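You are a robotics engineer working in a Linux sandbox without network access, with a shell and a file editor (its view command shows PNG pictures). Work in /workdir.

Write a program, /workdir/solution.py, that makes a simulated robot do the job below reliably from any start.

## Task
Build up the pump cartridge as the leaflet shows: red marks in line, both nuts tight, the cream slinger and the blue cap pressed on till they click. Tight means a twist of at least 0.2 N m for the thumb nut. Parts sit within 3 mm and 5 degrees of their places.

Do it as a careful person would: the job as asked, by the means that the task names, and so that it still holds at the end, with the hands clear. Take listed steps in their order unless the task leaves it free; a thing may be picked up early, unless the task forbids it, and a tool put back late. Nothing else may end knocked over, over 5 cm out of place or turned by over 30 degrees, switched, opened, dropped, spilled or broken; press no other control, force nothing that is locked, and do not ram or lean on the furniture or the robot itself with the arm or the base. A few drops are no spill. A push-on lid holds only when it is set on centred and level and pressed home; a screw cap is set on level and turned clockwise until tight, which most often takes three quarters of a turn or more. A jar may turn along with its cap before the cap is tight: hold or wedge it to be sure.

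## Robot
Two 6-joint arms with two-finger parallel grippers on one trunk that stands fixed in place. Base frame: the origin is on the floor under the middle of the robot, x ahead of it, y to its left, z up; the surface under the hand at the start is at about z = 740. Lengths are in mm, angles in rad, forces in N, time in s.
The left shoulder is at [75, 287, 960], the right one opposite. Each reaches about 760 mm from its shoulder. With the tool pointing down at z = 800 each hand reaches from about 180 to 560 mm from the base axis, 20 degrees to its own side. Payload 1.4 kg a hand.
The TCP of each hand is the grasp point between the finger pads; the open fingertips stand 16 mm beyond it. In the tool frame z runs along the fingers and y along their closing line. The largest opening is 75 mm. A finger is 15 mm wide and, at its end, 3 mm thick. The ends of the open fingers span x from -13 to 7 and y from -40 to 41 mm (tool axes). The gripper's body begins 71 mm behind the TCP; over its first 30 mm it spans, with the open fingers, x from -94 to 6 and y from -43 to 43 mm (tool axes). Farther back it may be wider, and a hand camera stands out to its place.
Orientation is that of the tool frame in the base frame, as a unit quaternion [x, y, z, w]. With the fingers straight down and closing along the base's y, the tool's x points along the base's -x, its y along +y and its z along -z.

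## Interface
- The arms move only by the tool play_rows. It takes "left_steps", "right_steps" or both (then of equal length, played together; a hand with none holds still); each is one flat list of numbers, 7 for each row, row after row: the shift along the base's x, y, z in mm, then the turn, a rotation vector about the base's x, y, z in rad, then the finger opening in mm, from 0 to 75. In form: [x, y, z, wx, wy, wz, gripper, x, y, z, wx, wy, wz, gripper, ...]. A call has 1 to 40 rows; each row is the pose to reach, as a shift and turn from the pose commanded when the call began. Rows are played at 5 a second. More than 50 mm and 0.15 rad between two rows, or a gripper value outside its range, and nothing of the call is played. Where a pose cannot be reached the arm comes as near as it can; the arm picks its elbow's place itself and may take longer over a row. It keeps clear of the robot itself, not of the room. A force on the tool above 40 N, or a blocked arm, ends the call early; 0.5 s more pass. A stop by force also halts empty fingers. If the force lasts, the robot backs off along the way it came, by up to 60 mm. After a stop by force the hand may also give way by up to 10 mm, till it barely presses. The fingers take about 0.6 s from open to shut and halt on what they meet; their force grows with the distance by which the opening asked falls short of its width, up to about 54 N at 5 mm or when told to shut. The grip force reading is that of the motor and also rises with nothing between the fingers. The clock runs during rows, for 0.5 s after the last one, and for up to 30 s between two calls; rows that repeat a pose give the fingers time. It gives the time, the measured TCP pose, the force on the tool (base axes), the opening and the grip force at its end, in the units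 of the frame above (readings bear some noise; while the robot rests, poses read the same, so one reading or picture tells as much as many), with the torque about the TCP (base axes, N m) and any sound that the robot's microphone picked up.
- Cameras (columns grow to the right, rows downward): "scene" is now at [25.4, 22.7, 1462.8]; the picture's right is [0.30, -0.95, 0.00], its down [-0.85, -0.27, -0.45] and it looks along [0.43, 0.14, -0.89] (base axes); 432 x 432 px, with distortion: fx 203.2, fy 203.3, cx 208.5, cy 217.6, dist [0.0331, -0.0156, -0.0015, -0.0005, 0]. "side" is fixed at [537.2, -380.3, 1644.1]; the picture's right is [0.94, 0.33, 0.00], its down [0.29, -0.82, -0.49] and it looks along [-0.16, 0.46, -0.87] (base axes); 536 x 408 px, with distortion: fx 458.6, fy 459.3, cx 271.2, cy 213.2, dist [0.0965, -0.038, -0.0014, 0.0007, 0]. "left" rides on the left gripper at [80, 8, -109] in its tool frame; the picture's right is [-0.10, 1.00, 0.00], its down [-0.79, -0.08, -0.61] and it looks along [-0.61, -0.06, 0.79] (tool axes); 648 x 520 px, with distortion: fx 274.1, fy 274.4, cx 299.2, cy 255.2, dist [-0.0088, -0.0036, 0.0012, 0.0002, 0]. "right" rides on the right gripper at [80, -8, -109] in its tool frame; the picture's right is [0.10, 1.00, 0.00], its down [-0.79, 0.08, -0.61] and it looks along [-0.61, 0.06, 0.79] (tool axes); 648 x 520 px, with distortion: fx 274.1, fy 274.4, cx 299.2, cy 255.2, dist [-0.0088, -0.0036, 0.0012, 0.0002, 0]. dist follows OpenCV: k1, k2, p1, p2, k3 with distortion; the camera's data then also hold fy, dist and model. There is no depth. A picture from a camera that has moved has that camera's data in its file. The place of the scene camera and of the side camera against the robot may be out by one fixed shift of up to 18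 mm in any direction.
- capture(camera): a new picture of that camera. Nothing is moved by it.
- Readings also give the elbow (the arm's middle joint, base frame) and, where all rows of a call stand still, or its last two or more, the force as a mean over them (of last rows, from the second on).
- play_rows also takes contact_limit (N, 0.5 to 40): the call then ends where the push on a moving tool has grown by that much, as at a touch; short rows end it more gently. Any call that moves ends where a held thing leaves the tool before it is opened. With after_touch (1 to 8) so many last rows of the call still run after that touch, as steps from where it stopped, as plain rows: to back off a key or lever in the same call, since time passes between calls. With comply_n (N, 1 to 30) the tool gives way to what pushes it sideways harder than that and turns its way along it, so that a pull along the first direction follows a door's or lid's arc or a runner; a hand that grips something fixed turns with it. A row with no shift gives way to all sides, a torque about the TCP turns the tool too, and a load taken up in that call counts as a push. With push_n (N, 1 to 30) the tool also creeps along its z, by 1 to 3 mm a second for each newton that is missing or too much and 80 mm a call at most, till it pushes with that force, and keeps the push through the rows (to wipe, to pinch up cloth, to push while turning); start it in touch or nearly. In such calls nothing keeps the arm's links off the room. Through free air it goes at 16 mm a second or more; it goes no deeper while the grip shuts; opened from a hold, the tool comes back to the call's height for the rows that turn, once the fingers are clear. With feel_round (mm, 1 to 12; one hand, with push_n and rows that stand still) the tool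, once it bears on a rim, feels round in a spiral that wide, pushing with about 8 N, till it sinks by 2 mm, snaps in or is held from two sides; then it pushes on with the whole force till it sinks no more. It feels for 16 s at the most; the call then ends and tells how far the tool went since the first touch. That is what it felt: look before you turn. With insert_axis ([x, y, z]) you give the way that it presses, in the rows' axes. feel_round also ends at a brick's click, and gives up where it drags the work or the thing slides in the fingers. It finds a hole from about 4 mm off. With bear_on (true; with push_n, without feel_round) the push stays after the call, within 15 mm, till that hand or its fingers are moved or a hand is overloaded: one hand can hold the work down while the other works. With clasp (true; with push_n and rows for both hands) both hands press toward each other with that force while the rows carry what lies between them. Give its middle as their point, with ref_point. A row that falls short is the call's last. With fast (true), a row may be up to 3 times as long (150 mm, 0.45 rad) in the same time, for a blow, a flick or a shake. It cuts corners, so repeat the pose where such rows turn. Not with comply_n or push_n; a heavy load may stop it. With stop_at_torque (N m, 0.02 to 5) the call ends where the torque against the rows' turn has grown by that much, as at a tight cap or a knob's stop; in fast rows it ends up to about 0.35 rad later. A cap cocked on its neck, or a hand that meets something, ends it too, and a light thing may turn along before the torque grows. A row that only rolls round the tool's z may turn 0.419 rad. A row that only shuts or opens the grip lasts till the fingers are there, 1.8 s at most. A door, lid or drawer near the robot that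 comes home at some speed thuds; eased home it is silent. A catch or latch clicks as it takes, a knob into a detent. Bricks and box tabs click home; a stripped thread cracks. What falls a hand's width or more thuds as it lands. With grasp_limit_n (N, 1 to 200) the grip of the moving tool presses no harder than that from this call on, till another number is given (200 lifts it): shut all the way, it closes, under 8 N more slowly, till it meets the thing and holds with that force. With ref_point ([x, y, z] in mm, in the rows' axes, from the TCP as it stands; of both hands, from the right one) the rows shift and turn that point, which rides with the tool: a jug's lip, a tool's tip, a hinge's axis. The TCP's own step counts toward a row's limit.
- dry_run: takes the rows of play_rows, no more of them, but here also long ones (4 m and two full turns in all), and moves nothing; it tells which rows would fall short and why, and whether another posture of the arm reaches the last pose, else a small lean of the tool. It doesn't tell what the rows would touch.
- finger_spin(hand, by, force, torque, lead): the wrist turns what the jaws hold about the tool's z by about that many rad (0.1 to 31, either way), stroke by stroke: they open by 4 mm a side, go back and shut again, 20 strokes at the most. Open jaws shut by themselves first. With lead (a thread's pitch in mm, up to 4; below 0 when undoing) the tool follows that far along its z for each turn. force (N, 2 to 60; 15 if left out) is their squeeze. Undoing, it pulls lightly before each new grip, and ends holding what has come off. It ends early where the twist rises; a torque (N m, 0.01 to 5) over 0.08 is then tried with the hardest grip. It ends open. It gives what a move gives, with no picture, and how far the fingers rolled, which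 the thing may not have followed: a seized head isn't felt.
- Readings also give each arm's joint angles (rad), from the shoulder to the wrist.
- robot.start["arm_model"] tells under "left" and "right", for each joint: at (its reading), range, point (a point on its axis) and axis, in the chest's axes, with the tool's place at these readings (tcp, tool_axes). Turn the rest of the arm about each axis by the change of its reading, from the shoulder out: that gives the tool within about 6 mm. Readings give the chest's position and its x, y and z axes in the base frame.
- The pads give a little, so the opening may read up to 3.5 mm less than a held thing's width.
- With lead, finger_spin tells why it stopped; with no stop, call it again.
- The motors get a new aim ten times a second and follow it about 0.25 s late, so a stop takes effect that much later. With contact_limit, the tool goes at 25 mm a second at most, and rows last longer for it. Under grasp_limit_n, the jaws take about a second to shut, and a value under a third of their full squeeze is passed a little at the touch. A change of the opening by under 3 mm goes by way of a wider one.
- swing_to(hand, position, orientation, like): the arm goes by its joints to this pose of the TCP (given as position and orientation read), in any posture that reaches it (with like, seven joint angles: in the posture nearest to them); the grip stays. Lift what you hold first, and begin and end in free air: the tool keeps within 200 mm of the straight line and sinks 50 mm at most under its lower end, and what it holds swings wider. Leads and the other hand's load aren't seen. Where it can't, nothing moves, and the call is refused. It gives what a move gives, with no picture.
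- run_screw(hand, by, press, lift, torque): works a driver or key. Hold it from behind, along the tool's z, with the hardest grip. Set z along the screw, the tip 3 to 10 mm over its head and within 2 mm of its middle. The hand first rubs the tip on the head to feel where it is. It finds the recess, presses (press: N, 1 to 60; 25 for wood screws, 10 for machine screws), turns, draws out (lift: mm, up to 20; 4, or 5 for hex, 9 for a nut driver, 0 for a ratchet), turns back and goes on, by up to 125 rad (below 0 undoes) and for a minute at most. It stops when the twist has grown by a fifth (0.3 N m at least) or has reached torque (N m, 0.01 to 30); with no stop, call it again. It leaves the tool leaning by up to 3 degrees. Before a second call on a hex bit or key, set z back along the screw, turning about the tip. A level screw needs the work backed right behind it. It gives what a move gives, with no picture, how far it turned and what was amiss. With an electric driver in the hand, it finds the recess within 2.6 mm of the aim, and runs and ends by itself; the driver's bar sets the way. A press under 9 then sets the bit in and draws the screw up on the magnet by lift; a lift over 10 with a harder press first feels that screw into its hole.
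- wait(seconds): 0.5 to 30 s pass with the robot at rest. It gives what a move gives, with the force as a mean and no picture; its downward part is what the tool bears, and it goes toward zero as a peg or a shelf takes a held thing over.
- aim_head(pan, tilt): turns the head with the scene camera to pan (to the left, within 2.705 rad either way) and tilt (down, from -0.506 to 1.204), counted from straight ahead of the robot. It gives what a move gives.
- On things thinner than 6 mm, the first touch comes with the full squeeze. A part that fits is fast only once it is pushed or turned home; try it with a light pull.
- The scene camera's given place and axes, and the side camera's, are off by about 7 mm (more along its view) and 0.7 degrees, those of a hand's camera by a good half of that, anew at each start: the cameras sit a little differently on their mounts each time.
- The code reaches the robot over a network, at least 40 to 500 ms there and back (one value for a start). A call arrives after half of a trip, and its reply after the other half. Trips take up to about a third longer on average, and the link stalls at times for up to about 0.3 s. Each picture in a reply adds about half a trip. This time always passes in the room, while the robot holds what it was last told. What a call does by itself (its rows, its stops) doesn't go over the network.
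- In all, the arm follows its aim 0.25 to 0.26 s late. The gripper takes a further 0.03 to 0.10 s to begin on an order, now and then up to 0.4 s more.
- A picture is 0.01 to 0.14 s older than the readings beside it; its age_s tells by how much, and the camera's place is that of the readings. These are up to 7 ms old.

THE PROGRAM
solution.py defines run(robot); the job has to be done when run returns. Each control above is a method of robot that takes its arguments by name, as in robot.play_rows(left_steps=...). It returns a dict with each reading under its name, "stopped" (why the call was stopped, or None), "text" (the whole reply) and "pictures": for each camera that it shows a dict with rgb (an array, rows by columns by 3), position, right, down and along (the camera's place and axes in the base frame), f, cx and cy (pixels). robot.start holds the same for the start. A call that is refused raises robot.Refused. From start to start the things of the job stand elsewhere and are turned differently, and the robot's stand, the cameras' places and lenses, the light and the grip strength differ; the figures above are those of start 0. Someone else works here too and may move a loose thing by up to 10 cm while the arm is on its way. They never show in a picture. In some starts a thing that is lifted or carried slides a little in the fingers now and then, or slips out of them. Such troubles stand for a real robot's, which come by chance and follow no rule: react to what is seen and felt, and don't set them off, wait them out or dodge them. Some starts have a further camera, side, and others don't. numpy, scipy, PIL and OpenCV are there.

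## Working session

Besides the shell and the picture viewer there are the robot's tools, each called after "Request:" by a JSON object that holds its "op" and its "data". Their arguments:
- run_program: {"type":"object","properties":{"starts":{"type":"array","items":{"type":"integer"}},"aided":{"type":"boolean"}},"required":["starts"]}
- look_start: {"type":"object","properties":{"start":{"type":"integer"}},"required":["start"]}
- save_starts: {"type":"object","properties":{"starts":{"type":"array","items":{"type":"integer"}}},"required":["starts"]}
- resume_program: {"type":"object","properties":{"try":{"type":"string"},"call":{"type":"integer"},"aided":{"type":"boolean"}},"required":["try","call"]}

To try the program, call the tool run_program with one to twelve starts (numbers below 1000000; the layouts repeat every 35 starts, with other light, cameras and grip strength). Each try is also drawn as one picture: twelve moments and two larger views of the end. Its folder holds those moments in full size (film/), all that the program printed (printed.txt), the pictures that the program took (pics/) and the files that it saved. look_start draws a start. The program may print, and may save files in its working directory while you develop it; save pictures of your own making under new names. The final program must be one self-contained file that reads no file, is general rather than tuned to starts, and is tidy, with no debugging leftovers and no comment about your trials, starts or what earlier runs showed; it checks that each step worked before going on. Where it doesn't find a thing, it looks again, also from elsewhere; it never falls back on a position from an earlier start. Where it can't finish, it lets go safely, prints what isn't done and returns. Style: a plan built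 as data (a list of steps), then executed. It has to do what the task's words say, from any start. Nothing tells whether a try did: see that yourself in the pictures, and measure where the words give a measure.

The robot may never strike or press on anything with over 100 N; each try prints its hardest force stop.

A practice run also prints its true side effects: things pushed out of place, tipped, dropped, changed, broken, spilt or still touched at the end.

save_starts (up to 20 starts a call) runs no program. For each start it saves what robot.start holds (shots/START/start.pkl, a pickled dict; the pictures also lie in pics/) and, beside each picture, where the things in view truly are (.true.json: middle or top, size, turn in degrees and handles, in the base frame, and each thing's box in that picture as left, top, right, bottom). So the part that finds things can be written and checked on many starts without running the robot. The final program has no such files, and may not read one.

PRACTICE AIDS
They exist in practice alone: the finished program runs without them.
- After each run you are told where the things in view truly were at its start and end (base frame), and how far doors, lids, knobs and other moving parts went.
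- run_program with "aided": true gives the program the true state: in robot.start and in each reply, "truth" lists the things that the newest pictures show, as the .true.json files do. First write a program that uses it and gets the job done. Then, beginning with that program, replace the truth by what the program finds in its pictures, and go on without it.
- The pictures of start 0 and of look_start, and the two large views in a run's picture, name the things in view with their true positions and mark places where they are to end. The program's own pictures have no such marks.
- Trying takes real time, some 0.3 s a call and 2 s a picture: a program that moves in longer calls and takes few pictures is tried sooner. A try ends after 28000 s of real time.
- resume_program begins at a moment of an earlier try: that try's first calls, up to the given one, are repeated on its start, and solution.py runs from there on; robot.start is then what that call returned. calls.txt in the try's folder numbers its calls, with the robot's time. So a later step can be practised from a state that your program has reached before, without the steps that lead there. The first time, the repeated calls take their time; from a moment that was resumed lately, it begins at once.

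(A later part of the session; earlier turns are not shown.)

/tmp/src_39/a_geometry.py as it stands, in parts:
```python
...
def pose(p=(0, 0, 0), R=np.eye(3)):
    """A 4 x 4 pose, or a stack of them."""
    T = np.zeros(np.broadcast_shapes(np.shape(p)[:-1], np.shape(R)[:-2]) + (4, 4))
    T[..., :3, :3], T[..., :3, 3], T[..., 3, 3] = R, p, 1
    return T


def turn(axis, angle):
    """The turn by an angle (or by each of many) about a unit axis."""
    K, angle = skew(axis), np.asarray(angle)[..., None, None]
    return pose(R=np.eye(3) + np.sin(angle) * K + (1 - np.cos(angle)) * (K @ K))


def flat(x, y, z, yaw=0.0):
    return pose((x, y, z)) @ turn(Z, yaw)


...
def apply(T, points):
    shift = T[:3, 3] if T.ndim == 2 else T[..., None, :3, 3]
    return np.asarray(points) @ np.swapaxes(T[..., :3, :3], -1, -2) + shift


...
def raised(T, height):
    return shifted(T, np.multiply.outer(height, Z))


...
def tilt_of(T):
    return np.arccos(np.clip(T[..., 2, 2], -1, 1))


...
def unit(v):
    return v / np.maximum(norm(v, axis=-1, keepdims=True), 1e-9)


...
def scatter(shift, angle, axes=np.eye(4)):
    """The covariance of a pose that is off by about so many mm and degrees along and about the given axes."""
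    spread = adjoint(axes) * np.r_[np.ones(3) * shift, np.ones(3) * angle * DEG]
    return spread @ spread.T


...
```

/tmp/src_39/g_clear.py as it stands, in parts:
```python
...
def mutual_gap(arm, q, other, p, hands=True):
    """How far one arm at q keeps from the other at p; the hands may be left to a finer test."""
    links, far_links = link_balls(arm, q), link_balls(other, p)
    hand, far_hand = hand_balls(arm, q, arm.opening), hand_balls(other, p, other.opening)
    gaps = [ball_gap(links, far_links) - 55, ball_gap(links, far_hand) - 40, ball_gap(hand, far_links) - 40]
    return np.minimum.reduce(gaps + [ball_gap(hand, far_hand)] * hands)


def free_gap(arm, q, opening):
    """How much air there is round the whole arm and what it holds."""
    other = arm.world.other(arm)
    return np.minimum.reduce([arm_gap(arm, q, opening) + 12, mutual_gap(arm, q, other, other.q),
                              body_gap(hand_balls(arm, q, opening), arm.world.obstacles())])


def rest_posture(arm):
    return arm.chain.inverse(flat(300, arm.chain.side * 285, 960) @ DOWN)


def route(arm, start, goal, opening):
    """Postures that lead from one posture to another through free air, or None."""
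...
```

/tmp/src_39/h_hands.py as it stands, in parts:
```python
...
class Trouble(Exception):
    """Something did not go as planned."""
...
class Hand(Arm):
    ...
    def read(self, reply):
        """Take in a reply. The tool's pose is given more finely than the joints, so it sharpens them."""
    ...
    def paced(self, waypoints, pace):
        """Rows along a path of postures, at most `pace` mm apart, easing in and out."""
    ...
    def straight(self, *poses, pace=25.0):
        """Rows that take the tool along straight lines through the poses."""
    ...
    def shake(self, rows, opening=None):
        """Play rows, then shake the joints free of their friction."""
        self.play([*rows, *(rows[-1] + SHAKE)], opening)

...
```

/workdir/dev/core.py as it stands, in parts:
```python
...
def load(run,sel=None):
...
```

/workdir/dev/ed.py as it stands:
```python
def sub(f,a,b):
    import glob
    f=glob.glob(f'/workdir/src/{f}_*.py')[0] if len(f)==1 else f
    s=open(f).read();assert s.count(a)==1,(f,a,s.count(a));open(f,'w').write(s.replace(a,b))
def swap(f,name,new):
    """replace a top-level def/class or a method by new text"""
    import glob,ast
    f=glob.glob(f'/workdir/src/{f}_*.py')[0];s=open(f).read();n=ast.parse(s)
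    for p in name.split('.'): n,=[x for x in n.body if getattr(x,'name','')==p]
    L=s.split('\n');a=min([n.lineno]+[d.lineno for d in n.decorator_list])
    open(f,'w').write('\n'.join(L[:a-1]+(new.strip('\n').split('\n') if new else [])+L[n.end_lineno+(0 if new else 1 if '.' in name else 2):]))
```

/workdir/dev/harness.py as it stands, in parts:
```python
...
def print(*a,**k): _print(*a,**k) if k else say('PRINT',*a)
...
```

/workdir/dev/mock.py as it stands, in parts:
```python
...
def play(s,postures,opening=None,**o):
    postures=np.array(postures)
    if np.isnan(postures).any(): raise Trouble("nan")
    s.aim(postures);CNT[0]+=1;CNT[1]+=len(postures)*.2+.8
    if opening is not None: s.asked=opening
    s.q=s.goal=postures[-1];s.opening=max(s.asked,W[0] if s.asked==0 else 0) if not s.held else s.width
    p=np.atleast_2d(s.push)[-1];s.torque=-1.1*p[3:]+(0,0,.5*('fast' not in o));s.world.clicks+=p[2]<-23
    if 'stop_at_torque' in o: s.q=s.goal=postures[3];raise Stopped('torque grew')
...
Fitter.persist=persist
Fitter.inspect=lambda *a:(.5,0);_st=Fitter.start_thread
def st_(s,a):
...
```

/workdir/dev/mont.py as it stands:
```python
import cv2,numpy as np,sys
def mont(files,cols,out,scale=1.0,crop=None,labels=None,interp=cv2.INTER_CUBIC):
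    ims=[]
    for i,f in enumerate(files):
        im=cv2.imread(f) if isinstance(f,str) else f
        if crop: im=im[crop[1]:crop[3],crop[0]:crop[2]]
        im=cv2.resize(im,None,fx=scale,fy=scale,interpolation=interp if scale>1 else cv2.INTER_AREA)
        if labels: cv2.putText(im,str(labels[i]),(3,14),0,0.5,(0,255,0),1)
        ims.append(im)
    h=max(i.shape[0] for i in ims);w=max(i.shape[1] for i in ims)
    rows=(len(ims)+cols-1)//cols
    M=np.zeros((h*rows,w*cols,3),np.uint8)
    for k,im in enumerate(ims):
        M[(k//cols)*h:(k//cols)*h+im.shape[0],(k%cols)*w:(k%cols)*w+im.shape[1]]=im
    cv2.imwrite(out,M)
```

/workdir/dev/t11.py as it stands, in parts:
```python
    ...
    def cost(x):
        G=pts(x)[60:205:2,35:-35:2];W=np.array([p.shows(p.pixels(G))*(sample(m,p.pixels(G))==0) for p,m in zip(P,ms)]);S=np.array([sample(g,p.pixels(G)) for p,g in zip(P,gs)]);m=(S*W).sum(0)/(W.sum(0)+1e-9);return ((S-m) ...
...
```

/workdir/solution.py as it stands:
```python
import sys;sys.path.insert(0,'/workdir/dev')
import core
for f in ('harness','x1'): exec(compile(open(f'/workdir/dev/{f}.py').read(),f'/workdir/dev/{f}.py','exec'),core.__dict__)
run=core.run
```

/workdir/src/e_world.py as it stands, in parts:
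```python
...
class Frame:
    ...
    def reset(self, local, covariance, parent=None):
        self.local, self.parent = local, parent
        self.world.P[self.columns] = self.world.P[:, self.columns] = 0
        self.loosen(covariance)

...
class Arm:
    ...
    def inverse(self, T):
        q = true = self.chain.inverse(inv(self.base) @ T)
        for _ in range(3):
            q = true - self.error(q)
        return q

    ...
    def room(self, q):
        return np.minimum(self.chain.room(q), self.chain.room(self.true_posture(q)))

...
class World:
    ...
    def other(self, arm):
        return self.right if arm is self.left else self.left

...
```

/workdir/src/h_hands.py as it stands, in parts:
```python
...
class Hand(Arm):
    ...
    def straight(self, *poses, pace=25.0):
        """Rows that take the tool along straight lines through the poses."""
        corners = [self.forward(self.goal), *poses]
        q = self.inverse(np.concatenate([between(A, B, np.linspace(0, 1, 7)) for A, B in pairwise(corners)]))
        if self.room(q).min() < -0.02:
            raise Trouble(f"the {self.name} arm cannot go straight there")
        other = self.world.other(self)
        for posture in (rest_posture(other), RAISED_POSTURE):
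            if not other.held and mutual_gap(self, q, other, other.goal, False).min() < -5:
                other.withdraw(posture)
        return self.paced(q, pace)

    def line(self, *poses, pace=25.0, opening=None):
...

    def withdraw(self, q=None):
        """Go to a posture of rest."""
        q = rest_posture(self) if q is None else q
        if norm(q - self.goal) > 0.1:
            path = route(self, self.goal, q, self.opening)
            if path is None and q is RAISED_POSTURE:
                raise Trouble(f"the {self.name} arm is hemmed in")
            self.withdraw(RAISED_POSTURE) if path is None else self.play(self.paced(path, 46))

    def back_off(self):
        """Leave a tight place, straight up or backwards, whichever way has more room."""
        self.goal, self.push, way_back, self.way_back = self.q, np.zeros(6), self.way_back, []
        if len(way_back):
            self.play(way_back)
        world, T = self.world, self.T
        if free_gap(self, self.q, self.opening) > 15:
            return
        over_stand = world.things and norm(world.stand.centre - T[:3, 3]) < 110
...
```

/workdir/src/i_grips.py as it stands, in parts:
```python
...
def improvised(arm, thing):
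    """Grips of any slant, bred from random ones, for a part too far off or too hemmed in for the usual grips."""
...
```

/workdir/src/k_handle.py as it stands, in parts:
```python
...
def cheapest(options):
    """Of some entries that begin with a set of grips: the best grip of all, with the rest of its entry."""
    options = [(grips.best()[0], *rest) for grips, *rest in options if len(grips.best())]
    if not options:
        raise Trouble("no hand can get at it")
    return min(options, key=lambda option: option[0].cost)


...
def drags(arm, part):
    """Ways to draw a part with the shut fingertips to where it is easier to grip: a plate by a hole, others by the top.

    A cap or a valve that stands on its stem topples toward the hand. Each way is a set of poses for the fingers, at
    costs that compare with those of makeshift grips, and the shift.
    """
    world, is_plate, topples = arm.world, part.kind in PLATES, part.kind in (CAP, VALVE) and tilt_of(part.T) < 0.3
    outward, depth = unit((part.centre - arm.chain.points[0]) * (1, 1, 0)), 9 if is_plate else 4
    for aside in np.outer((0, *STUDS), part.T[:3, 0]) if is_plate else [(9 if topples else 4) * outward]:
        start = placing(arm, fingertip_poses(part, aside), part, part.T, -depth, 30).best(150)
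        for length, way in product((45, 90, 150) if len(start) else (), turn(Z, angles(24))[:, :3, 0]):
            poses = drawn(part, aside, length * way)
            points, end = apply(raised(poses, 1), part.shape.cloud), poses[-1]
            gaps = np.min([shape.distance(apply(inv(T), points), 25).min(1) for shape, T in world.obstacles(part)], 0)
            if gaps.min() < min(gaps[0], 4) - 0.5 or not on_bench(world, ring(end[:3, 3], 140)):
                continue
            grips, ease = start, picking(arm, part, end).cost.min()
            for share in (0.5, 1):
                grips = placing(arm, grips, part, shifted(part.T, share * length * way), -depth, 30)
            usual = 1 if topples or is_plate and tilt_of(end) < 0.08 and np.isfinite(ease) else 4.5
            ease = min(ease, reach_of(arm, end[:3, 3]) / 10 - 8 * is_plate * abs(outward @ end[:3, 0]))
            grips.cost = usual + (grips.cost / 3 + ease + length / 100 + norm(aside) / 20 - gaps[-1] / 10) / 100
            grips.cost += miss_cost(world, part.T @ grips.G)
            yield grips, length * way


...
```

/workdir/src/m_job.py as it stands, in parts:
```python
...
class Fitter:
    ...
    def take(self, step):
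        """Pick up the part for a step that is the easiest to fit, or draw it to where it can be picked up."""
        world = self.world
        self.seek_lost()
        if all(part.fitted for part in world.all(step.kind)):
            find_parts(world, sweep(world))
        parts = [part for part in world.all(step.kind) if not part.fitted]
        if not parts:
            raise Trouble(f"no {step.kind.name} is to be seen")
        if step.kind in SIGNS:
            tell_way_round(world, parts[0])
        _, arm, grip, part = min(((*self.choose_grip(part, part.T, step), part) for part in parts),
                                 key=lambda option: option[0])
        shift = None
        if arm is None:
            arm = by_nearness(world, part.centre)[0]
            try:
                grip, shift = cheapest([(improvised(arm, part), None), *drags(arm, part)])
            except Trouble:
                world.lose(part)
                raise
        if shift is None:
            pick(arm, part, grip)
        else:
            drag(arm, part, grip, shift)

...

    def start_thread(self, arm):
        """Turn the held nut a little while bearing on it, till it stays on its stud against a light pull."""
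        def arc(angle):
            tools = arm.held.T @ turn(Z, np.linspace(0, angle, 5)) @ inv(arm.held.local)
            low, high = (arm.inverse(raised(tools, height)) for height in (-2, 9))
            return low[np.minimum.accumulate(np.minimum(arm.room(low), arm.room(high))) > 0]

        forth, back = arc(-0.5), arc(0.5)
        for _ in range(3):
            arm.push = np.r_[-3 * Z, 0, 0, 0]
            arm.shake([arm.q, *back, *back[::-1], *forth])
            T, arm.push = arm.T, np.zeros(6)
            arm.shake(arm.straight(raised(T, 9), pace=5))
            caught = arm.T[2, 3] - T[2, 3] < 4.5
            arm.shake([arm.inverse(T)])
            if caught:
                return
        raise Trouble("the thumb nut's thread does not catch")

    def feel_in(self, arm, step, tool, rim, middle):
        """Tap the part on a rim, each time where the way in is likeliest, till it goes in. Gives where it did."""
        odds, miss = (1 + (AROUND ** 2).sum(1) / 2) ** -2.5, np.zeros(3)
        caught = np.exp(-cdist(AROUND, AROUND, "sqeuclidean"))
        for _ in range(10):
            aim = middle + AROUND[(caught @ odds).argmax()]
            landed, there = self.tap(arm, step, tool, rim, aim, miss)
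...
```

```bash
cd /workdir; cat src/i_grips.py src/z_run.py
```

```text
# ---------------------------------------------------------------- choosing grips

STANDOFF = 45.0
LEAST_GAP = 1.0
LEANS = np.r_[angles(48), -np.array([41, 48, 49.5, 51, 54, 55.5, 57.5]) * DEG]  # finest for the farthest reach


@dataclass
class Grips:
    """Ways to hold a thing: the tool's poses in the thing's frame, with the width (0: not known), opening and cost."""

    G: np.ndarray
    width: np.ndarray
    opening: np.ndarray
    cost: np.ndarray

    def __getitem__(self, k):
        return Grips(self.G[k], self.width[k], self.opening[k], self.cost[k])

    def best(self, count=1):
        order = np.argsort(self.cost)[:count]
        return self[order[np.isfinite(self.cost[order])]]

    def turned(self, kind):
        """The same grips on each side of the thing that is alike."""
        count = len(kind.symmetries)
        return Grips((kind.symmetries[:, None] @ self.G).reshape(-1, 4, 4),
                     *(np.tile(values, count) for values in (self.width, self.opening, self.cost)))

    def __len__(self):
        return len(self.cost)


def pad_depth(points):
    """How far points in the tool's frame lie inside the fingers' outline, seen along the closing line."""
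    x, z = points[..., 0], points[..., 2]
    return np.minimum.reduce([TIP - z, 7 - x, 0.76 * (x - np.interp(z, CUTS[0], CUTS[1]))])


@lru_cache(None)
def grips_of(kind):
    """Each pinch at each lean. It costs more where the pads only just reach the part or clear the rest of it."""
    found = []
    for across, width, middle, cost in kind.pinches:
        along = X if across[2] else -Z
        square = pose(middle, np.c_[np.cross(across, along), across, along])
        G = (square @ turn(Z, angles(2))[:, None] @ turn(Y, LEANS) @ pose(-PAD)).reshape(-1, 4, 4)
        points = apply(inv(G), kind.shape.cloud)
        shut, clear, wide = (hand_distance(points, width + least, width + most).min(1)
                             for least, most in ((0, 6), (6, 7), (0, 16)))
        depth = np.where(np.abs(points[..., 1]) > width / 2 - 1, pad_depth(points), 0).max(1)
        opening = np.minimum(width + np.where(wide > -0.5, 16, 7), WIDEST)
        costs = cost + 1.5 * np.maximum(2.4 - clear, 0) + np.maximum(3.5 - depth, 0)
        found += [(G[k], width, opening[k], costs[k]) for k in np.flatnonzero(shut > -0.5)]
    return Grips(*(np.array(column, float) for column in zip(*found))).turned(kind)


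def posture_cost(arm, poses, opening):
    """How awkward it is for the arm to go through each set of poses (endless where it can't)."""
    cost, far_links = np.zeros(len(opening)), link_balls(arm.world.other(arm), RAISED_POSTURE)
    for T in poses:
        some = np.flatnonzero(np.isfinite(cost))
        q = arm.inverse(T[some])
        room = arm.room(q)
        able = room > 0.03
        cost[some[~able]] = np.inf
        some, q = some[able], q[able]
        gap = np.minimum(arm_gap(arm, q, opening[some]), ball_gap(hand_balls(arm, q, 40), far_links) - 45)
        awkward = 3 * np.maximum(0.25 - room[able], 0) + np.where(gap > 0, np.maximum(10 - gap, 0) / 20, np.inf)
        cost[some] = np.maximum(cost[some], awkward)
    return cost


def gap_cost(gap, least=LEAST_GAP):
    return np.where(gap > least, 0.1 * np.maximum(4.5 - gap, 0) ** 2, np.inf)


def miss_cost(world, tools):
    """The cost of gripping much as the fingers did when they missed."""
    scale = np.array([0.5, 0.5, 0.5, 25])
    return sum(2 * np.exp(-(((tools - T) / scale) ** 2).sum((1, 2))) for T in world.misses)


def picking(arm, thing, T):
    """The grips of a thing that lies at T, at what they cost this arm. For a low one the fingertips go on the floor."""
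    grips, bodies = grips_of(thing.kind), arm.world.obstacles(thing)
    tools, opening = T @ grips.G, grips.opening.copy()
    floor = floor_under(apply(T, [thing.shape.centre]), bodies)
    pads, tips = (apply(tools, points)[..., 2].min(1) - floor for points in ([PAD], spread(TIP_CORNERS, opening)))
    lift = np.clip(0.5 - tips, 0, 6.5) * (pads > 1)
    tools = raised(tools, lift)
    back, lean = tools @ pose(-thing.kind.standoff * Z), np.pi - tilt_of(tools)
    cost = grips.cost + 0.3 * lift + np.where(lean < 1.3, 0.3 * lean, np.inf)
    some = np.flatnonzero(np.isfinite(cost))
    cost[some] += posture_cost(arm, [tools[some], back[some], raised(tools[some], 30)], opening[some])
    some = np.flatnonzero(np.isfinite(cost))
    some = some[hand_gap(back[some], opening[some], opening[some], bodies) > 4]
    gap = np.zeros(len(cost))
    gap[some] = hand_gap(tools[some], grips.width[some], opening[some], bodies)
    tight = some[gap[some] < LEAST_GAP]
    opening[tight], cost[tight] = grips.width[tight] + 7, cost[tight] + 0.6
    gap[tight] = hand_gap(tools[tight], grips.width[tight], opening[tight], bodies)
    eyes, centre = apply(back, [arm.chain.mount[:3, 3]])[:, 0], apply(T, thing.shape.centre)
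    unseen = np.any([shape.hides(apply(inv(B), eyes), apply(inv(B), centre), -0.5) for shape, B in bodies], axis=0)
    cost += gap_cost(gap) + miss_cost(arm.world, tools) + 1.5 * unseen
    return Grips(inv(T) @ raised(tools, -np.minimum(lift, 1.5)), grips.width, opening, cost)


def hold_cost(kind, G, opening):
    """How poorly fingers that close from this opening at each of these poses would hold a part."""
    points, normals = kind.shape.skin
    local = apply(inv(G), points).astype(np.float32)
    y, depth = local[..., 1], pad_depth(local)
    cost = gap_cost(hand_distance(local, opening[:, None], opening[:, None]).min(1) + 1)
    for margin in (0, 3, 6):
        between_pads, touches = (depth > margin) & (np.abs(y) < opening[:, None] / 2), []
        for side in (1, -1):
            out = np.where(between_pads, side * y, -99)
            share = np.exp(2.5 * (out - out.max(1, keepdims=True)))
            share /= share.sum(1, keepdims=True)
            on_flat = np.clip(((share * depth).sum(1, keepdims=True) - margin - 1) / 2, 0, 1)
            touches.append((share @ points, unit((1 - on_flat) * (share @ normals) + on_flat * side * G[:, :3, 1])))
        (one, facing), (other, opposite) = touches
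        line = unit(one - other + 1e-3)
        wedge, skewed = norm(facing + opposite, axis=1), norm(line - (facing - opposite) / 2, axis=1)
        swing = kind.mass * norm(np.cross(kind.shape.centre - one, line), axis=1) / 25
        cost += np.where(between_pads.any(1), np.minimum(3 * wedge ** 2 + 2 * skewed ** 2 + swing ** 2, 3), 3)
    return cost


def improvised(arm, thing):
    """Grips of any slant, bred from random ones, for a part too far off or too hemmed in for the usual grips."""
    points, normals = thing.shape.skin
    outward, count = thing.centre - arm.chain.points[0], 30000
    traits = RANDOM.uniform((-0.9, 0, -1.2, 0, 0, 0, 12), (0.9, 1.15, 1.2, 0, 0, 0, WIDEST), (count, 7))
    traits[:, 6] = np.minimum(traits[:, 6], 2 * thing.shape.radius + 12)
    bodies, kept, costs = arm.world.obstacles(thing), traits[:0], np.zeros(0)

    def tools(traits):
        yaw, lean, roll = traits[:, :3].T
        return (pose(traits[:, 3:6]) @ turn(Z, np.arctan2(outward[1], outward[0]) + yaw) @ turn(Y, -lean) @ DOWN
                @ turn(Z, roll) @ pose(-PAD))

    touched, across = RANDOM.integers(len(points), size=count), tools(traits)[:, :3, 1]
    facing = (normals[touched] @ thing.T[:3, :3].T * across).sum(1)
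    traits[:, 3:6] = apply(thing.T, points[touched]) - (np.sign(facing) * (traits[:, 6] / 2 - 5))[:, None] * across
    traits = traits[np.abs(facing) > 0.7]
    for stray in np.linspace(1.8, 0.3, 14):
        traits = traits[np.isfinite(posture_cost(arm, [tools(traits)], traits[:, 6]))][:3000]
        traits = traits[hand_gap(tools(traits), traits[:, 6], traits[:, 6], [thing.body], 1) > 0][:500]
        T, opening = tools(traits), traits[:, 6]
        gap = hand_gap(T, opening - 12, opening, bodies)
        cost = np.minimum(gap_cost(gap), 3 + np.abs(gap - LEAST_GAP) / 2)
        cost += hold_cost(thing.kind, inv(thing.T) @ T, opening)
        cost += posture_cost(arm, [T, T @ pose(-STANDOFF * Z), raised(T, 30)], opening) + miss_cost(arm.world, T)
        order = np.argsort(np.r_[costs, cost])[:25]
        kept, costs = np.r_[kept, traits][order], np.r_[costs, cost][order]
        traits = np.repeat(kept, 16, 0)
        traits = traits + stray * RANDOM.normal(0, (0.07, 0.04, 0.09, 2, 2, 1.2, 2), traits.shape)
        traits[:, 6] = np.clip(traits[:, 6], 12, WIDEST)
    return Grips(inv(thing.T) @ tools(kept), np.zeros(len(kept)), kept[:, 6], np.where(costs < 9, costs, np.inf))


def lean_cost(tools, weight=1.0):
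    lean = np.pi - tilt_of(tools)
    return np.where(lean < 1.6, weight * lean * (1 + lean) + 7 * np.maximum(lean - 0.95, 0), np.inf)


@lru_cache(None)
def standing_cost(kind):
    """What it costs to stand a part upright on the bare table, from each of its grips."""
    grips = grips_of(kind)
    gap = hand_gap(grips.G, grips.width, np.minimum(grips.width + 5, WIDEST), [], floor=0)
    return on_any_side(lean_cost(grips.G) + gap_cost(gap), kind)


def placing(arm, grips, thing, seat, lowest, highest, lean_weight=1.0, least=0.0):
    """The grips at what they cost this arm for lowering a thing from one height over its seat to another."""
    tools, opening = seat @ grips.G, np.minimum(grips.width + 5, WIDEST)
    cost = grips.cost + lean_cost(tools, lean_weight)
    some = np.flatnonzero(np.isfinite(cost))
    cost[some] += posture_cost(arm, [raised(tools[some], h) for h in (lowest, highest)], opening[some])
    gap, bodies = np.where(np.isfinite(cost), 5.0, least), arm.world.obstacles(thing)
    for height in lowest + np.array([0, 7, 15, 28, 45]):
        some = np.flatnonzero(gap > least)
        there = hand_gap(raised(tools[some], height), grips.width[some], opening[some], bodies)
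        gap[some] = np.minimum(gap[some], there)
    return Grips(grips.G, grips.width, grips.opening, cost + gap_cost(gap, least))


def fingertip_poses(thing, aside=0.0):
    """The ways to set the shut fingertips on top of a thing. With the hand rolled on its side they reach farthest."""
    leans, rolls = np.arange(0, 70, 3) * DEG, angles(16)
    turns = turn(Z, angles(24))[:, None, None] @ turn(Y, -leans)[:, None] @ DOWN @ turn(Z, rolls)
    turns = turns.reshape(-1, 4, 4)
    corners = apply(turns, TIP_CORNERS[:, :3])
    lowest = softmax(-corners[..., 2:], axis=1)
    top = np.r_[thing.centre[:2], apply(thing.T, thing.shape.corners)[:, 2].max()]
    tools = pose(top + aside - (lowest * corners).sum(1)) @ turns
    return Grips(inv(thing.T) @ tools, *np.zeros((2, len(turns))), 3 * np.abs(turns[:, 2, 1]))


def on_any_side(costs, kind):
    """The costs of a kind's grips when the thing may be put down with any of its like sides forward."""
    count = len(kind.symmetries)
    return np.tile(costs.reshape(count, -1).min(0), count)


@dataclass
class Meeting:
    """Where one hand passes a thing to the other: the giver's posture and the taker's grip."""

    cost: float
    q: np.ndarray = None
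    grip: Grips = None


def meeting(giver, held, wanted, count):
    """The best way to pass a thing from the giver's grip into one of the wanted grips of the other hand."""
    taker = giver.world.other(giver)
    tools, opening = inv(held.G) @ wanted.G, np.minimum(wanted.width + 12, wanted.opening)
    bulk = HAND_BALLS[HAND_BALLS[:, 2] < -30]
    own = spread(bulk, held.width + 12), bulk[:, 3]
    some = np.flatnonzero(np.isfinite(wanted.cost))
    some = some[ball_gap((apply(tools[some], spread(bulk, opening[some])), bulk[:, 3]), own) > 5]
    some = some[np.argsort(wanted.cost[some] + tools[some, 2, 2])][:400]
    fingers = [(gripper(round(width)), pose()) for width in (held.width, min(held.width + 8, WIDEST))]
    gap = np.minimum.reduce([hand_gap(T, wanted.width[some], opening[some], fingers, floor=-np.inf)
                             for T in (tools[some], pose(10 * Z) @ tools[some], tools[some] @ pose(-10 * Z))])
    cost = wanted.cost[some] + 2 * gap_cost(gap - 0.5)
    keep = np.argsort(cost)[:min(60, np.isfinite(cost).sum())]
    if len(keep) == 0:
        return Meeting(np.inf)
    pick = RANDOM.choice(keep, count)
    some, cost = some[pick], cost[pick]
    side = giver.chain.side
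    yaw, pitch, spin = RANDOM.uniform((-110, -10, -180), (10, 100, 180), (count, 3)).T * DEG
    place = RANDOM.uniform((330, -110, 830), (480, 110, 990), (count, 3))
    T = pose(place) @ turn(Z, side * yaw) @ turn(Y, -pitch) @ DOWN @ turn(Z, spin)
    pairs = [(T, T @ tools[some]), (T @ pose(-STANDOFF * Z), T @ tools[some] @ pose(-STANDOFF * Z))]
    cost = cost + (place[:, 2] - 830) / 150
    for one, other in pairs:
        able = np.flatnonzero(np.isfinite(cost))
        q, p = giver.inverse(one[able]), taker.inverse(other[able])
        room = np.minimum(giver.room(q), taker.room(p))
        cost[able] += np.where(room > 0.06, 2 * np.maximum(0.3 - room, 0), np.inf)
        able, q, p = able[room > 0.06], q[room > 0.06], p[room > 0.06]
        gaps = [mutual_gap(giver, q, taker, p, False)]
        for arm, posture in ((giver, q), (taker, p)):
            gaps += [arm_gap(arm, posture, 40), body_gap(hand_balls(arm, posture, 40), arm.world.obstacles()) - 25]
        cost[able[np.minimum.reduce(gaps) < 5]] = np.inf
    k = cost.argmin()
    grip = Grips(wanted.G[some[k]], wanted.width[some[k]], opening[some[k]], cost[k])
    return Meeting(cost[k], giver.inverse(T[k]), grip)


def stroke(arm, nut):
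    """The longest clockwise turn that the arm can give a nut in one grip: its worth, that grip and the angle."""
    grips = placing(arm, grips_of(NUT), nut, nut.T, 0, 30, 3)
    cost = np.where(grips.width > 20, grips.cost, np.inf).reshape(ROUND, -1)
    q = arm.inverse(nut.T @ grips.G).reshape(ROUND, -1, 6)
    worst, best = cost, (-np.inf, None, 0)
    step_cost = np.where(norm(q - np.roll(q, 1, 0), axis=2) < 0.7, np.roll(cost, 1, 0), np.inf)
    for count in range(1, ROUND // 2):
        worst = np.maximum(worst, np.roll(step_cost, count - 1, 0))
        best = max(best, (3 * np.log(count) - worst.min(), grips[worst.argmin()], angles(ROUND)[count]),
                   key=lambda option: option[0])
    return best


def run(robot):
    fitter, left_to_do = Fitter(robot), list(PLAN)
    try:
        fitter.persist(fitter.survey)
        for leeway in LEEWAYS:
            with suppress(Trouble):
                fitter.persist(fitter.bring_stand_near, leeway)
            if fitter.can_build():
                break
        while left_to_do:
            fitter.persist(fitter.carry_out, left_to_do[0])
            left_to_do.pop(0)
        print("The cartridge is built up.")
    except (Trouble, robot.Refused) as trouble:
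        print(f"Stopped: {trouble}. Not done: " + ", ".join(step.kind.name for step in left_to_do))
    with suppress(Trouble, robot.Refused):
        fitter.persist(fitter.leave)
```

```bash
cd /workdir/runs; for d in */; do s=${d##*start}; s=${s%/}; if [ $((s%35)) = 14 ] && [ -f $d/log.txt ]; then echo "== $d"; grep -h "short vane" $d/log.txt | grep -v " see \|identify\|seek " | cut -c1-150 | head -14; fi; done 2>/dev/null | tail -60
```

```text
== 033_start189/
 372 Fitter.choose_grip short vane at [ 350. -173.  740.] cost 2.47 left w=4.0 lean=38 [1.1s]
 372 Fitter.choose_grip short vane at [717. -87. 740.] cost inf  [0.1s]
 399 ==== checkpoint 10 short vane real 1423s cpu 153s
 399 Fitter.choose_grip short vane at [717. -87. 740.] cost inf  [0.1s]
 399 improvised short vane 3.6 open 34 lean 50 at [-3. -1. 13.] across [ 0.9 -0.3 -0. ] [2.4s]
 409 GAVE UP short vane Trouble('the right arm cannot go straight there')
 411 ==== checkpoint 11 short vane real 1456s cpu 156s
 417 find_nested short vane 1 [0.0s]
== 034_start224/
 350 Fitter.choose_grip short vane at [ 348. -174.  740.] cost 2.46 right w=4.0 lean=37 [1.4s]
 350 Fitter.choose_grip short vane at [716. -87. 740.] cost inf  [0.1s]
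 371 ==== checkpoint 10 short vane real 1376s cpu 134s
 371 Fitter.choose_grip short vane at [716. -87. 740.] cost inf  [0.1s]
 371 improvised short vane 4.9 open 34 lean 49 at [-0. -2. 12.] across [ 1.  -0.3  0. ] [2.4s]
 379 Fitter.choose_grip short vane at [350. -95. 740.] cost 1.20 left w=4.0 lean=7 [0.5s]
 379 Fitter.choose_grip short vane at [350. -95. 740.] cost 1.20 left w=4.0 lean=7 [0.7s]
 379 Fitter.choose_grip short vane at [350. -95. 740.] cost 1.20 left w=4.0 lean=7 [0.6s]
 379 Fitter.choose_grip short vane at [350. -95. 740.] cost 1.20 left w=4.0 lean=7 [0.6s]
 379 Fitter.choose_grip short vane at [347. -42. 740.] cost 1.86 left w=4.0 lean=0 [1.0s]
 379 Fitter.choose_grip short vane at [347. -42. 740.] cost 2.75 left w=4.0 lean=0 [0.6s]
 379 Fitter.choose_grip short vane at [347. -42. 740.] cost 2.79 left w=4.0 lean=0 [0.5s]
 379 Fitter.choose_grip short vane at [347. -42. 740.] cost 2.12 left w=4.0 lean=7 [0.6s]
 379 Fitter.choose_grip short vane at [353. 120. 740.] cost 1.69 right w=4.0 lean=15 [0.5s]
== 039_start259/
== 041_start329/
 332 Fitter.choose_grip short vane at [ 347. -173.  740.] cost 2.46 right w=4.0 lean=37 [1.4s]
 332 Fitter.choose_grip short vane at [716. -86. 740.] cost inf  [0.2s]
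 353 ==== checkpoint 10 short vane real 1430s cpu 207s
 353 Fitter.choose_grip short vane at [716. -86. 740.] cost inf  [0.1s]
 353 improvised short vane 7.5 open 28 lean 55 at [ 3. -3. 17.] across [ 0.2 -0.9  0.5] [2.2s]
 360 Fitter.choose_grip short vane at [715. -86. 740.] cost inf  [0.2s]
 360 improvised short vane 4.6 open 28 lean 49 at [-1. -1. 12.] across [ 1.  -0.2  0. ] [2.9s]
 368 drag short vane cost 4.53 at [-5. -4. 21.] lean 37 shift [-22.  39.   0.] [0.4s]
 368 find_nested short vane 1 [0.0s]
 380 Fitter.choose_grip short vane at [709. -82. 742.] cost inf  [0.2s]
 380 improvised short vane  [0.5s]
 381 find_nested short vane 1 [0.0s]
 399 Fitter.choose_grip short vane at [719. -74. 742.] cost inf  [0.2s]
 399 improvised short vane  [0.5s]
```

```bash
cd /workdir; cat src/c_parts.py | sed -n 1,142p
```

```text
# ---------------------------------------------------------------- the parts

# Colours, as middle and spread of (log red/green, log green/blue, log brightness) against the wood round about.
WOOD = (0, 0, 0), (0.1, 0.12, 0.5)
STEEL = (-0.18, -0.33, 0), (0.07, 0.09, 2)
WHITE = (-0.18, -0.3, 0), (0.12, 0.15, 5)
NAVY = (-0.37, -0.5, -0.2), (0.08, 0.09, 0.8)
BLACK = (-0.12, -0.25, -1.3), (0.09, 0.15, 0.5)
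BROWN = (0.3, 0.12, -0.9), (0.1, 0.17, 0.6)
BRASS = (0.07, 0.6, 0), (0.13, 0.22, 1.2)
CREAM = (-0.15, -0.15, 0.5), (0.05, 0.07, 0.35)
BLUE = (-0.55, -0.82, -0.2), (0.17, 0.17, 1)
RED = (0.65, 0, -0.4), (0.15, 0.12, 0.8)


@dataclass(eq=False)
class Kind:
    """A sort of thing. Its frame lies in the middle of its foot; red marks face -y."""

    name: str
    colour: tuple
    shape: Shape
    alike: int = 1  # how many turns about z look the same (ROUND: all)
    reversible: bool = False
    mass: float = 0.0
    pinches: list = field(default_factory=list)
    standoff: float = 45.0  # from how far back the open fingers come straight at it

    @cached_property
    def size(self):
        return np.ptp(self.shape.corners, axis=0)

    @cached_property
    def end_for_end(self):
        return pose(self.shape.centre) @ turn(Y, np.pi) @ pose(-self.shape.centre)

    @cached_property
    def symmetries(self):
        turns = turn(Z, angles(self.alike))
        return np.concatenate([turns, turns @ self.end_for_end]) if self.reversible else turns


def pinch(across, width, z, x=0.0, y=0.0, cost=0.0):
    """A way to grip: the closing direction, the width there, the point between the pads, and how poor a way it is."""
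    return across, width, np.array([x, y, z], float), cost


ROUND = 24
STUDS = (40.8, -40.8)
PIN_HOLES = [(27.7, 17.1), (-27.7, 17.1)]
SLOT = oblong(9.4, 15.4)
PORT = 21.5
TRAY_SLOT = (96, -68, 0)


def plate(name, height, mass, *bores, alike=1):
    shape = Shape(Solid(oblong(104, 60, 21), 0, height, bores=[*bores, *[(7.8, x, 0) for x in STUDS]], soft=0.1))
    pinches = [pinch(Y, 60, z, x, cost=abs(x) / 15 + max(z / height - 0.55, 0))
               for x in (0, 24, -24) for z in (5.5, 8.5)]
    if bores[0][0] > 40:
        pinches += [pinch(X, 31.5, height - 5, x, cost=2) for x in (36.2, -36.2)]
    return Kind(name, STEEL, shape, alike, mass=mass, pinches=pinches)


def vane(name, colour, height):
    pinches = [pinch(Y, 4, height - 1.5, x, cost=abs(x) / 15) for x in (0, 1.5, -1.5, 3.2, -3.2, 5, -5)]
    pinches += [pinch(X, 13, height - 5, cost=0.5)]
    return Kind(name, colour, Shape(Solid(oblong(13, 4), 0, height)), 2, True, 0.002, pinches)


def rotor_body(z0, z1, sockets=()):
    """A disc with two slots along x: two halves and the web between them."""
    arc = np.linspace(0, 1, 17) * (np.pi - 0.25) + 0.125
    half = 21 * np.c_[np.cos(arc), np.sin(arc)]
    return Solid(half, z0, z1), Solid(-half, z0, z1), Solid(oblong(15.2, 5.6), z0 - 0.1, z1 + 0.1, sockets=sockets)


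def body_pinches(*heights):
    return [pinch(rot(a * DEG * Z) @ Y, 42, z, cost=0.7) for a in (-60, -30, 0, 30, 60) for z in heights]


STAND = Kind("stand", NAVY, Shape(
    Solid(oblong(150, 110), 2.3, 13.7, soft=0.4),
    Solid(oblong(104, 60, 21), 13.7, 34, pits=[SLOT, *[circle(7.1, *hole) for hole in PIN_HOLES]]),
    *[Solid(circle(5.7, x), 34, 108.5, soft=0.3) for x in STUDS]),
    pinches=[pinch(Y, 60, 23, x, cost=abs(x) / 60) for x in (0, 24, -24)]
    + [pinch(rot(a * Z) @ X, 6, 47, x, cost=1) for x in STUDS for a in angles(16)[:8]], standoff=90)
STAND_SWEEP = Shape(Solid(oblong(190, 150), 0, 60))
LEAFLET = Kind("leaflet", WHITE, Shape(Solid(oblong(170, 420), 0, 262, top=oblong(4, 420, x=68), soft=2)))
PLATE_TRAY = Kind("plate tray", WOOD, Shape(Solid(oblong(280, 260), 0, 15, soft=0.5,
                                                  pits=[oblong(15.4, 9.4, 0, *TRAY_SLOT[:2])])))
PARTS_TRAY = Kind("parts tray", WOOD, Shape(Solid(oblong(280, 240), 0, 15, soft=0.5, pits=[
    oblong(5.4, 14.7, 0, -105, -25), oblong(5.4, 14.7, 0, -105, -80),
    circle(18.6, 30, 70), circle(7, 100, 75), circle(7, 100, 5)])))

THICK_RING = plate("thick stator ring", 22, 0.66, (48, 0, 2), *[(7.6, *hole) for hole in PIN_HOLES])
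MIDDLE_PLATE = plate("middle plate", 10, 0.41, (19.3, 0, 0), alike=2)
THIN_RING = plate("thin stator ring", 16, 0.48, (48, 0, 2))
COVER = plate("end cover", 12, 0.18, (18.5, 0, 0), (7, 0, PORT), (7, 0, -PORT))
TALL_ROTOR = Kind(
    "tall rotor", STEEL,
    Shape(*rotor_body(10.5, 32), Solid(oblong(8, 13.6), 32, 52, soft=0.3), Solid(oblong(8, 13.6), 0, 10.5, soft=0.3)),
    alike=2, mass=0.22, pinches=[pinch(X, 8, 42), pinch(Y, 14, 42), *body_pinches(18, 26)])
SHORT_ROTOR = Kind(
    "short rotor", STEEL, Shape(*rotor_body(0, 15.5, [SLOT]), Solid(circle(12), 15.5, 44, soft=0.3)),
    alike=2, mass=0.15, pinches=[*[pinch(rot(a * Z) @ X, 12, 31) for a in angles(12)[:6]], *body_pinches(8)])
LONG_VANE = vane("long vane", BLACK, 21)
SHORT_VANE = vane("short vane", BROWN, 15)
PIN = Kind("dowel pin", STEEL, Shape(Solid(circle(4.2), 0, 1.3, top=circle(5.9)), Solid(circle(5.9), 1.3, 24.7),
                                     Solid(circle(5.9), 24.7, 26, top=circle(4.2))),
           ROUND, True, 0.005, [pinch(Y, 6, 20), pinch(Y, 6, 22.5, cost=0.3)])
WASHER = Kind("washer", STEEL, Shape(Solid(circle(18), 0, 4, bores=[(7.6, 0, 0)])), ROUND, True, 0.005,
              [pinch(Y, 18, 2), pinch(Y, 18, 4.3, cost=0.5), pinch(Z, 4, 2, 8, cost=1)])
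NUT = Kind("thumb nut", BRASS, Shape(Solid(circle(14.6), 0, 6.6, bores=[(7, 0, 0)], soft=0.3),
                                     Solid(circle(25.2), 6.6, 17.7, bores=[(7, 0, 0)], soft=0.3)),
           ROUND, mass=0.06, pinches=[pinch(Y, 24.5, 11), pinch(Y, 24.5, 14, cost=0.4), pinch(Y, 15, 0.5, cost=0.8),
                                      pinch(Y, 15, -2, cost=1), pinch(Y, 15, -3.5, cost=1.3),
                                      pinch(Z, 18, 9, 5, cost=1), pinch(Y, 24.5, 17.5, cost=1.5)])
BUSH = Kind("bearing bush", BRASS, Shape(Solid(circle(17), 0, 9, bores=[(13.4, 0, 0)]),
                                         Solid(circle(23.4), 9, 16.7, bores=[(13.4, 0, 0)], soft=0.25)),
            ROUND, mass=0.03, pinches=[pinch(Y, 24, 14.5), pinch(Y, 24, 16, cost=0.3), pinch(Y, 17, 3, cost=0.8)])
SLINGER = Kind("slinger", CREAM, Shape(Solid(circle(23.6), 0, 11.8, sockets=[circle(13)], soft=0.25)),
               ROUND, mass=0.005, pinches=[pinch(Y, 24, 7), pinch(Y, 24, 9, cost=0.3), pinch(Y, 24, 3, cost=0.3),
                                            pinch(Y, 24, 12.5, cost=1.5)])
CAP = Kind("blue cap", BLUE, Shape(Solid(circle(6), 0, 8.8), Solid(circle(13.8), 8.8, 24.6, soft=0.25)),
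           ROUND, mass=0.003, pinches=[pinch(Y, 14, 19), pinch(Y, 14, 22.5, cost=0.3), pinch(Y, 6, -1, cost=1.5)])
VALVE = Kind("red valve", RED, Shape(Solid(circle(6), 0, 8.6), Solid(circle(13.6), 8.6, 18, soft=0.25),
                                     Solid(circle(13.6), 18, 19.5, top=circle(10.6), soft=0.25)),
             ROUND, mass=0.003, pinches=[pinch(Y, 14, 14), pinch(Y, 14, 16.5, cost=0.3), pinch(Y, 6, -1, cost=1.5),
                                          pinch(Y, 14, 19, cost=1.5)])

FIXTURES = [STAND, LEAFLET, PARTS_TRAY, PLATE_TRAY]
PLATES = [THICK_RING, MIDDLE_PLATE, THIN_RING, COVER]
MARKED = [THICK_RING, THIN_RING, COVER]
ROTORS = [TALL_ROTOR, SHORT_ROTOR]

# The holders that the parts tray has for some of the parts, in the tray's frame.
NESTS = {LONG_VANE: [flat(-105, y, 9, np.pi / 2) for y in (85, 30)],
         PIN: [flat(-40, y, 6) for y in (85, 30)],
         WASHER: [flat(-40, y, 22) for y in (-25, -80)]}
```

```bash
cd /workdir/dev; cp -r ../src /tmp/src_41; cat > e90.py <<'E'
from ed import *
sub('h','''        other = self.world.other(self)
        for posture in (rest_posture(other), RAISED_POSTURE):
            if not other.held and mutual_gap(self, q, other, other.goal, False).min() < -5:
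                other.withdraw(posture)
        return self.paced(q, pace)
''','''        self.world.other(self).give_way(q)
        return self.paced(q, pace)
''')
swap('h','Hand.withdraw','''
    def withdraw(self, q=None):
        """Go to a posture of rest, or raise the arm high where that one is taken or barred."""
        q = rest_posture(self) if q is None else q
        if norm(q - self.goal) > 0.1:
            is_free = q is RAISED_POSTURE or free_gap(self, q, self.opening) > 0
            path = route(self, self.goal, q, self.opening) if is_free else None
            if path is None and q is RAISED_POSTURE:
                raise Trouble(f"the {self.name} arm is hemmed in")
            self.withdraw(RAISED_POSTURE) if path is None else self.play(self.paced(path, 46))

    def give_way(self, postures):
        """Withdraw the empty hand if the other arm would come too near it in one of these postures."""
        for q in (rest_posture(self), RAISED_POSTURE):
            if not self.held and mutual_gap(self.world.other(self), postures, self, self.goal, False).min() < -5:
                self.withdraw(q)
''')
swap('m','Fitter.start_thread','''
    def start_thread(self, arm):
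        """Turn the held nut a little while bearing on it, till it stays on its stud against a light pull.

        After a move that ends early the nut may be on its thread as well, so it is left there.
        """
        def arc(angle):
            tools = arm.held.T @ turn(Z, np.linspace(0, angle, 5)) @ inv(arm.held.local)
            low, high = (arm.inverse(raised(tools, height)) for height in (-2, 9))
            return low[np.minimum.accumulate(np.minimum(arm.room(low), arm.room(high))) > 0]

        forth, back = arc(-0.5), arc(0.5)
        self.world.other(arm).give_way(np.array([arm.q, *back, *forth]))
        with suppress(Stopped):
            for _ in range(3):
                arm.push = np.r_[-3 * Z, 0, 0, 0]
                arm.shake([arm.q, *back, *back[::-1], *forth])
                T, arm.push = arm.T, np.zeros(6)
                arm.shake(arm.straight(raised(T, 9), pace=5))
                caught = arm.T[2, 3] - T[2, 3] < 4.5
                arm.shake([arm.inverse(T)])
                if caught:
                    return
            raise Trouble("the thumb nut's thread does not catch")
''')
sub('k','''    outward, depth = unit((part.centre - arm.chain.points[0]) * (1, 1, 0)), 9 if is_plate else 4
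''','''    outward = unit((part.centre - arm.chain.points[0]) * (1, 1, 0))
    depth = 9 if is_plate else min(4, np.ptp(apply(part.T, part.shape.corners)[:, 2]) - 2)
''')
sub('k','''            usual = 1 if topples or is_plate and tilt_of(end) < 0.08 and np.isfinite(ease) else 4.5
''','''            is_sure = topples or is_plate and tilt_of(end) < 0.08 and np.isfinite(ease)
            usual = 1 if is_sure else 8 if part.kind is SHORT_VANE and tilt_of(end) < 0.3 else 4.5
''')
sub('m','''                grip, shift = cheapest([(improvised(arm, part), None), *drags(arm, part)])''',
'''                grip, shift = cheapest([*[(improvised(arm, part), None) for _ in range(3)], *drags(arm, part)])''')
E
python e90.py; cat > t81.py <<'E'
from core import *
run=glob.glob('/workdir/runs/041_start329')[0]
print(sorted(glob.glob(run+'/ck*'))[10:14])
f,n=pickle.load(open(run+'/ck_0353.pkl','rb'));w=f.world
v=[t for t in w.all(SHORT_VANE) if not t.fitted][0]
print(v.T[:3,3],tilt_of(v.T))
for i in range(4):
    g=improvised(w.right,v);print(g.cost[:1])
for yaw in (-54,126,36):
  for c in ((712,-80),(705,-75)):
    v.reset(flat(*c,742,yaw*DEG)@turn(X,np.pi/2)@pose(-v.shape.centre),scatter(1,1))
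    D=[(g,s) for g,s in drags(w.right,v) if np.isfinite(g.cost).any()]
    print(yaw,c,len(D),[(g.cost.min().round(2),s.round()) for g,s in D[:2]])
E
python t81.py
```

```text
['/workdir/runs/041_start329/ck_0332.pkl', '/workdir/runs/041_start329/ck_0353.pkl', '/workdir/runs/041_start329/ck_0437.pkl', '/workdir/runs/041_start329/ck_0458.pkl']
[715.93 -85.97 740.01] 0.0025119491082839407
[4.59]
[5.65]
[4.8]
[4.97]
-54 (712, -80) 13 [(np.float64(5.26), array([23., 39.,  0.])), (np.float64(5.24), array([12., 43.,  0.]))]
-54 (705, -75) 16 [(np.float64(5.28), array([45.,  0.,  0.])), (np.float64(5.26), array([32., 32.,  0.]))]
126 (712, -80) 13 [(np.float64(5.25), array([23., 39.,  0.])), (np.float64(5.23), array([12., 43.,  0.]))]
126 (705, -75) 16 [(np.float64(5.26), array([45.,  0.,  0.])), (np.float64(5.25), array([32., 32.,  0.]))]
36 (712, -80) 13 [(np.float64(5.25), array([23., 39.,  0.])), (np.float64(5.23), array([12., 43.,  0.]))]
36 (705, -75) 16 [(np.float64(5.27), array([45.,  0.,  0.])), (np.float64(5.25), array([32., 32.,  0.]))]
```

```bash
cd /workdir; cat dev/build.py; python dev/build.py; python -m pyflakes solution.py 2>&1 | head; awk 'length>120{print FILENAME": "FNR}' solution.py; cat > dev/unused.py <<'E'
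import ast,re,collections
s=open('/workdir/solution.py').read();t=ast.parse(s)
cnt=collections.Counter(re.findall(r'[A-Za-z_]\w*',s))
names=set()
for n in ast.walk(t):
    if isinstance(n,(ast.FunctionDef,ast.ClassDef)): names.add(n.name)
    if isinstance(n,ast.Name) and isinstance(n.ctx,ast.Store): names.add(n.id)
    if isinstance(n,ast.Attribute) and isinstance(n.ctx,ast.Store): names.add(n.attr)
    if isinstance(n,ast.alias): names.add(n.asname or n.name)
print([n for n in names if cnt[n]<2])
for f in ast.walk(t):
    if isinstance(f,ast.FunctionDef):
        st={n.id for n in ast.walk(f) if isinstance(n,ast.Name) and isinstance(n.ctx,ast.Store)}|{a.arg for a in f.args.args}
        ld={n.id for n in ast.walk(f) if isinstance(n,ast.Name) and isinstance(n.ctx,ast.Load)}
        u=st-ld-{'_','self'}
        if u: print(f.name,u)
import builtins
allst={n.id for n in ast.walk(t) if isinstance(n,ast.Name) and isinstance(n.ctx,ast.Store)}|{a.arg for a in ast.walk(t) if isinstance(a,ast.arg)}|names|set(dir(builtins))
print({n.id for n in ast.walk(t) if isinstance(n,ast.Name)}-allst)
E
python dev/unused.py; head -30 solution.py; python -c "import solution"
```

```text
"""dev: joins the src modules into one file"""
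import glob,sys
head=open('/workdir/src/0_head.txt').read()
open(sys.argv[1] if len(sys.argv)>1 else '/workdir/solution.py','w').write(head+''.join(open(f).read() for f in sorted(glob.glob('/workdir/src/[a-z]_*.py'))))
python3.13: No module named pyflakes
['__len__', '__getitem__', '__lt__']
{'stop', 'trouble'}
"""Builds up the pump cartridge.

The hands' cameras take stock of the bench, and models of the parts are fitted to their pictures. Each fit also teaches
a Kalman filter the errors of the arms. PLAN lists the parts in the leaflet's order; for each step the part is fetched
(passed from hand to hand or set down and taken again if need be), lined up over its seat, felt in, screwed tight or
pressed till it clicks, and checked. Lengths are in mm, angles in rad, poses are 4 x 4 matrices in the base frame.
"""

from contextlib import suppress
from dataclasses import dataclass, field, replace
from functools import cached_property, lru_cache
from itertools import combinations, islice, pairwise, product

import cv2
import numpy as np
from scipy.optimize import least_squares
from scipy.sparse.csgraph import dijkstra
from scipy.spatial.distance import cdist
from scipy.spatial.transform import Rotation
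from scipy.special import softmax

# ---------------------------------------------------------------- geometry

DEG = np.pi / 180
X, Y, Z = np.eye(3)
norm = np.linalg.norm


def rot(vector):
    return Rotation.from_rotvec(vector).as_matrix()
```

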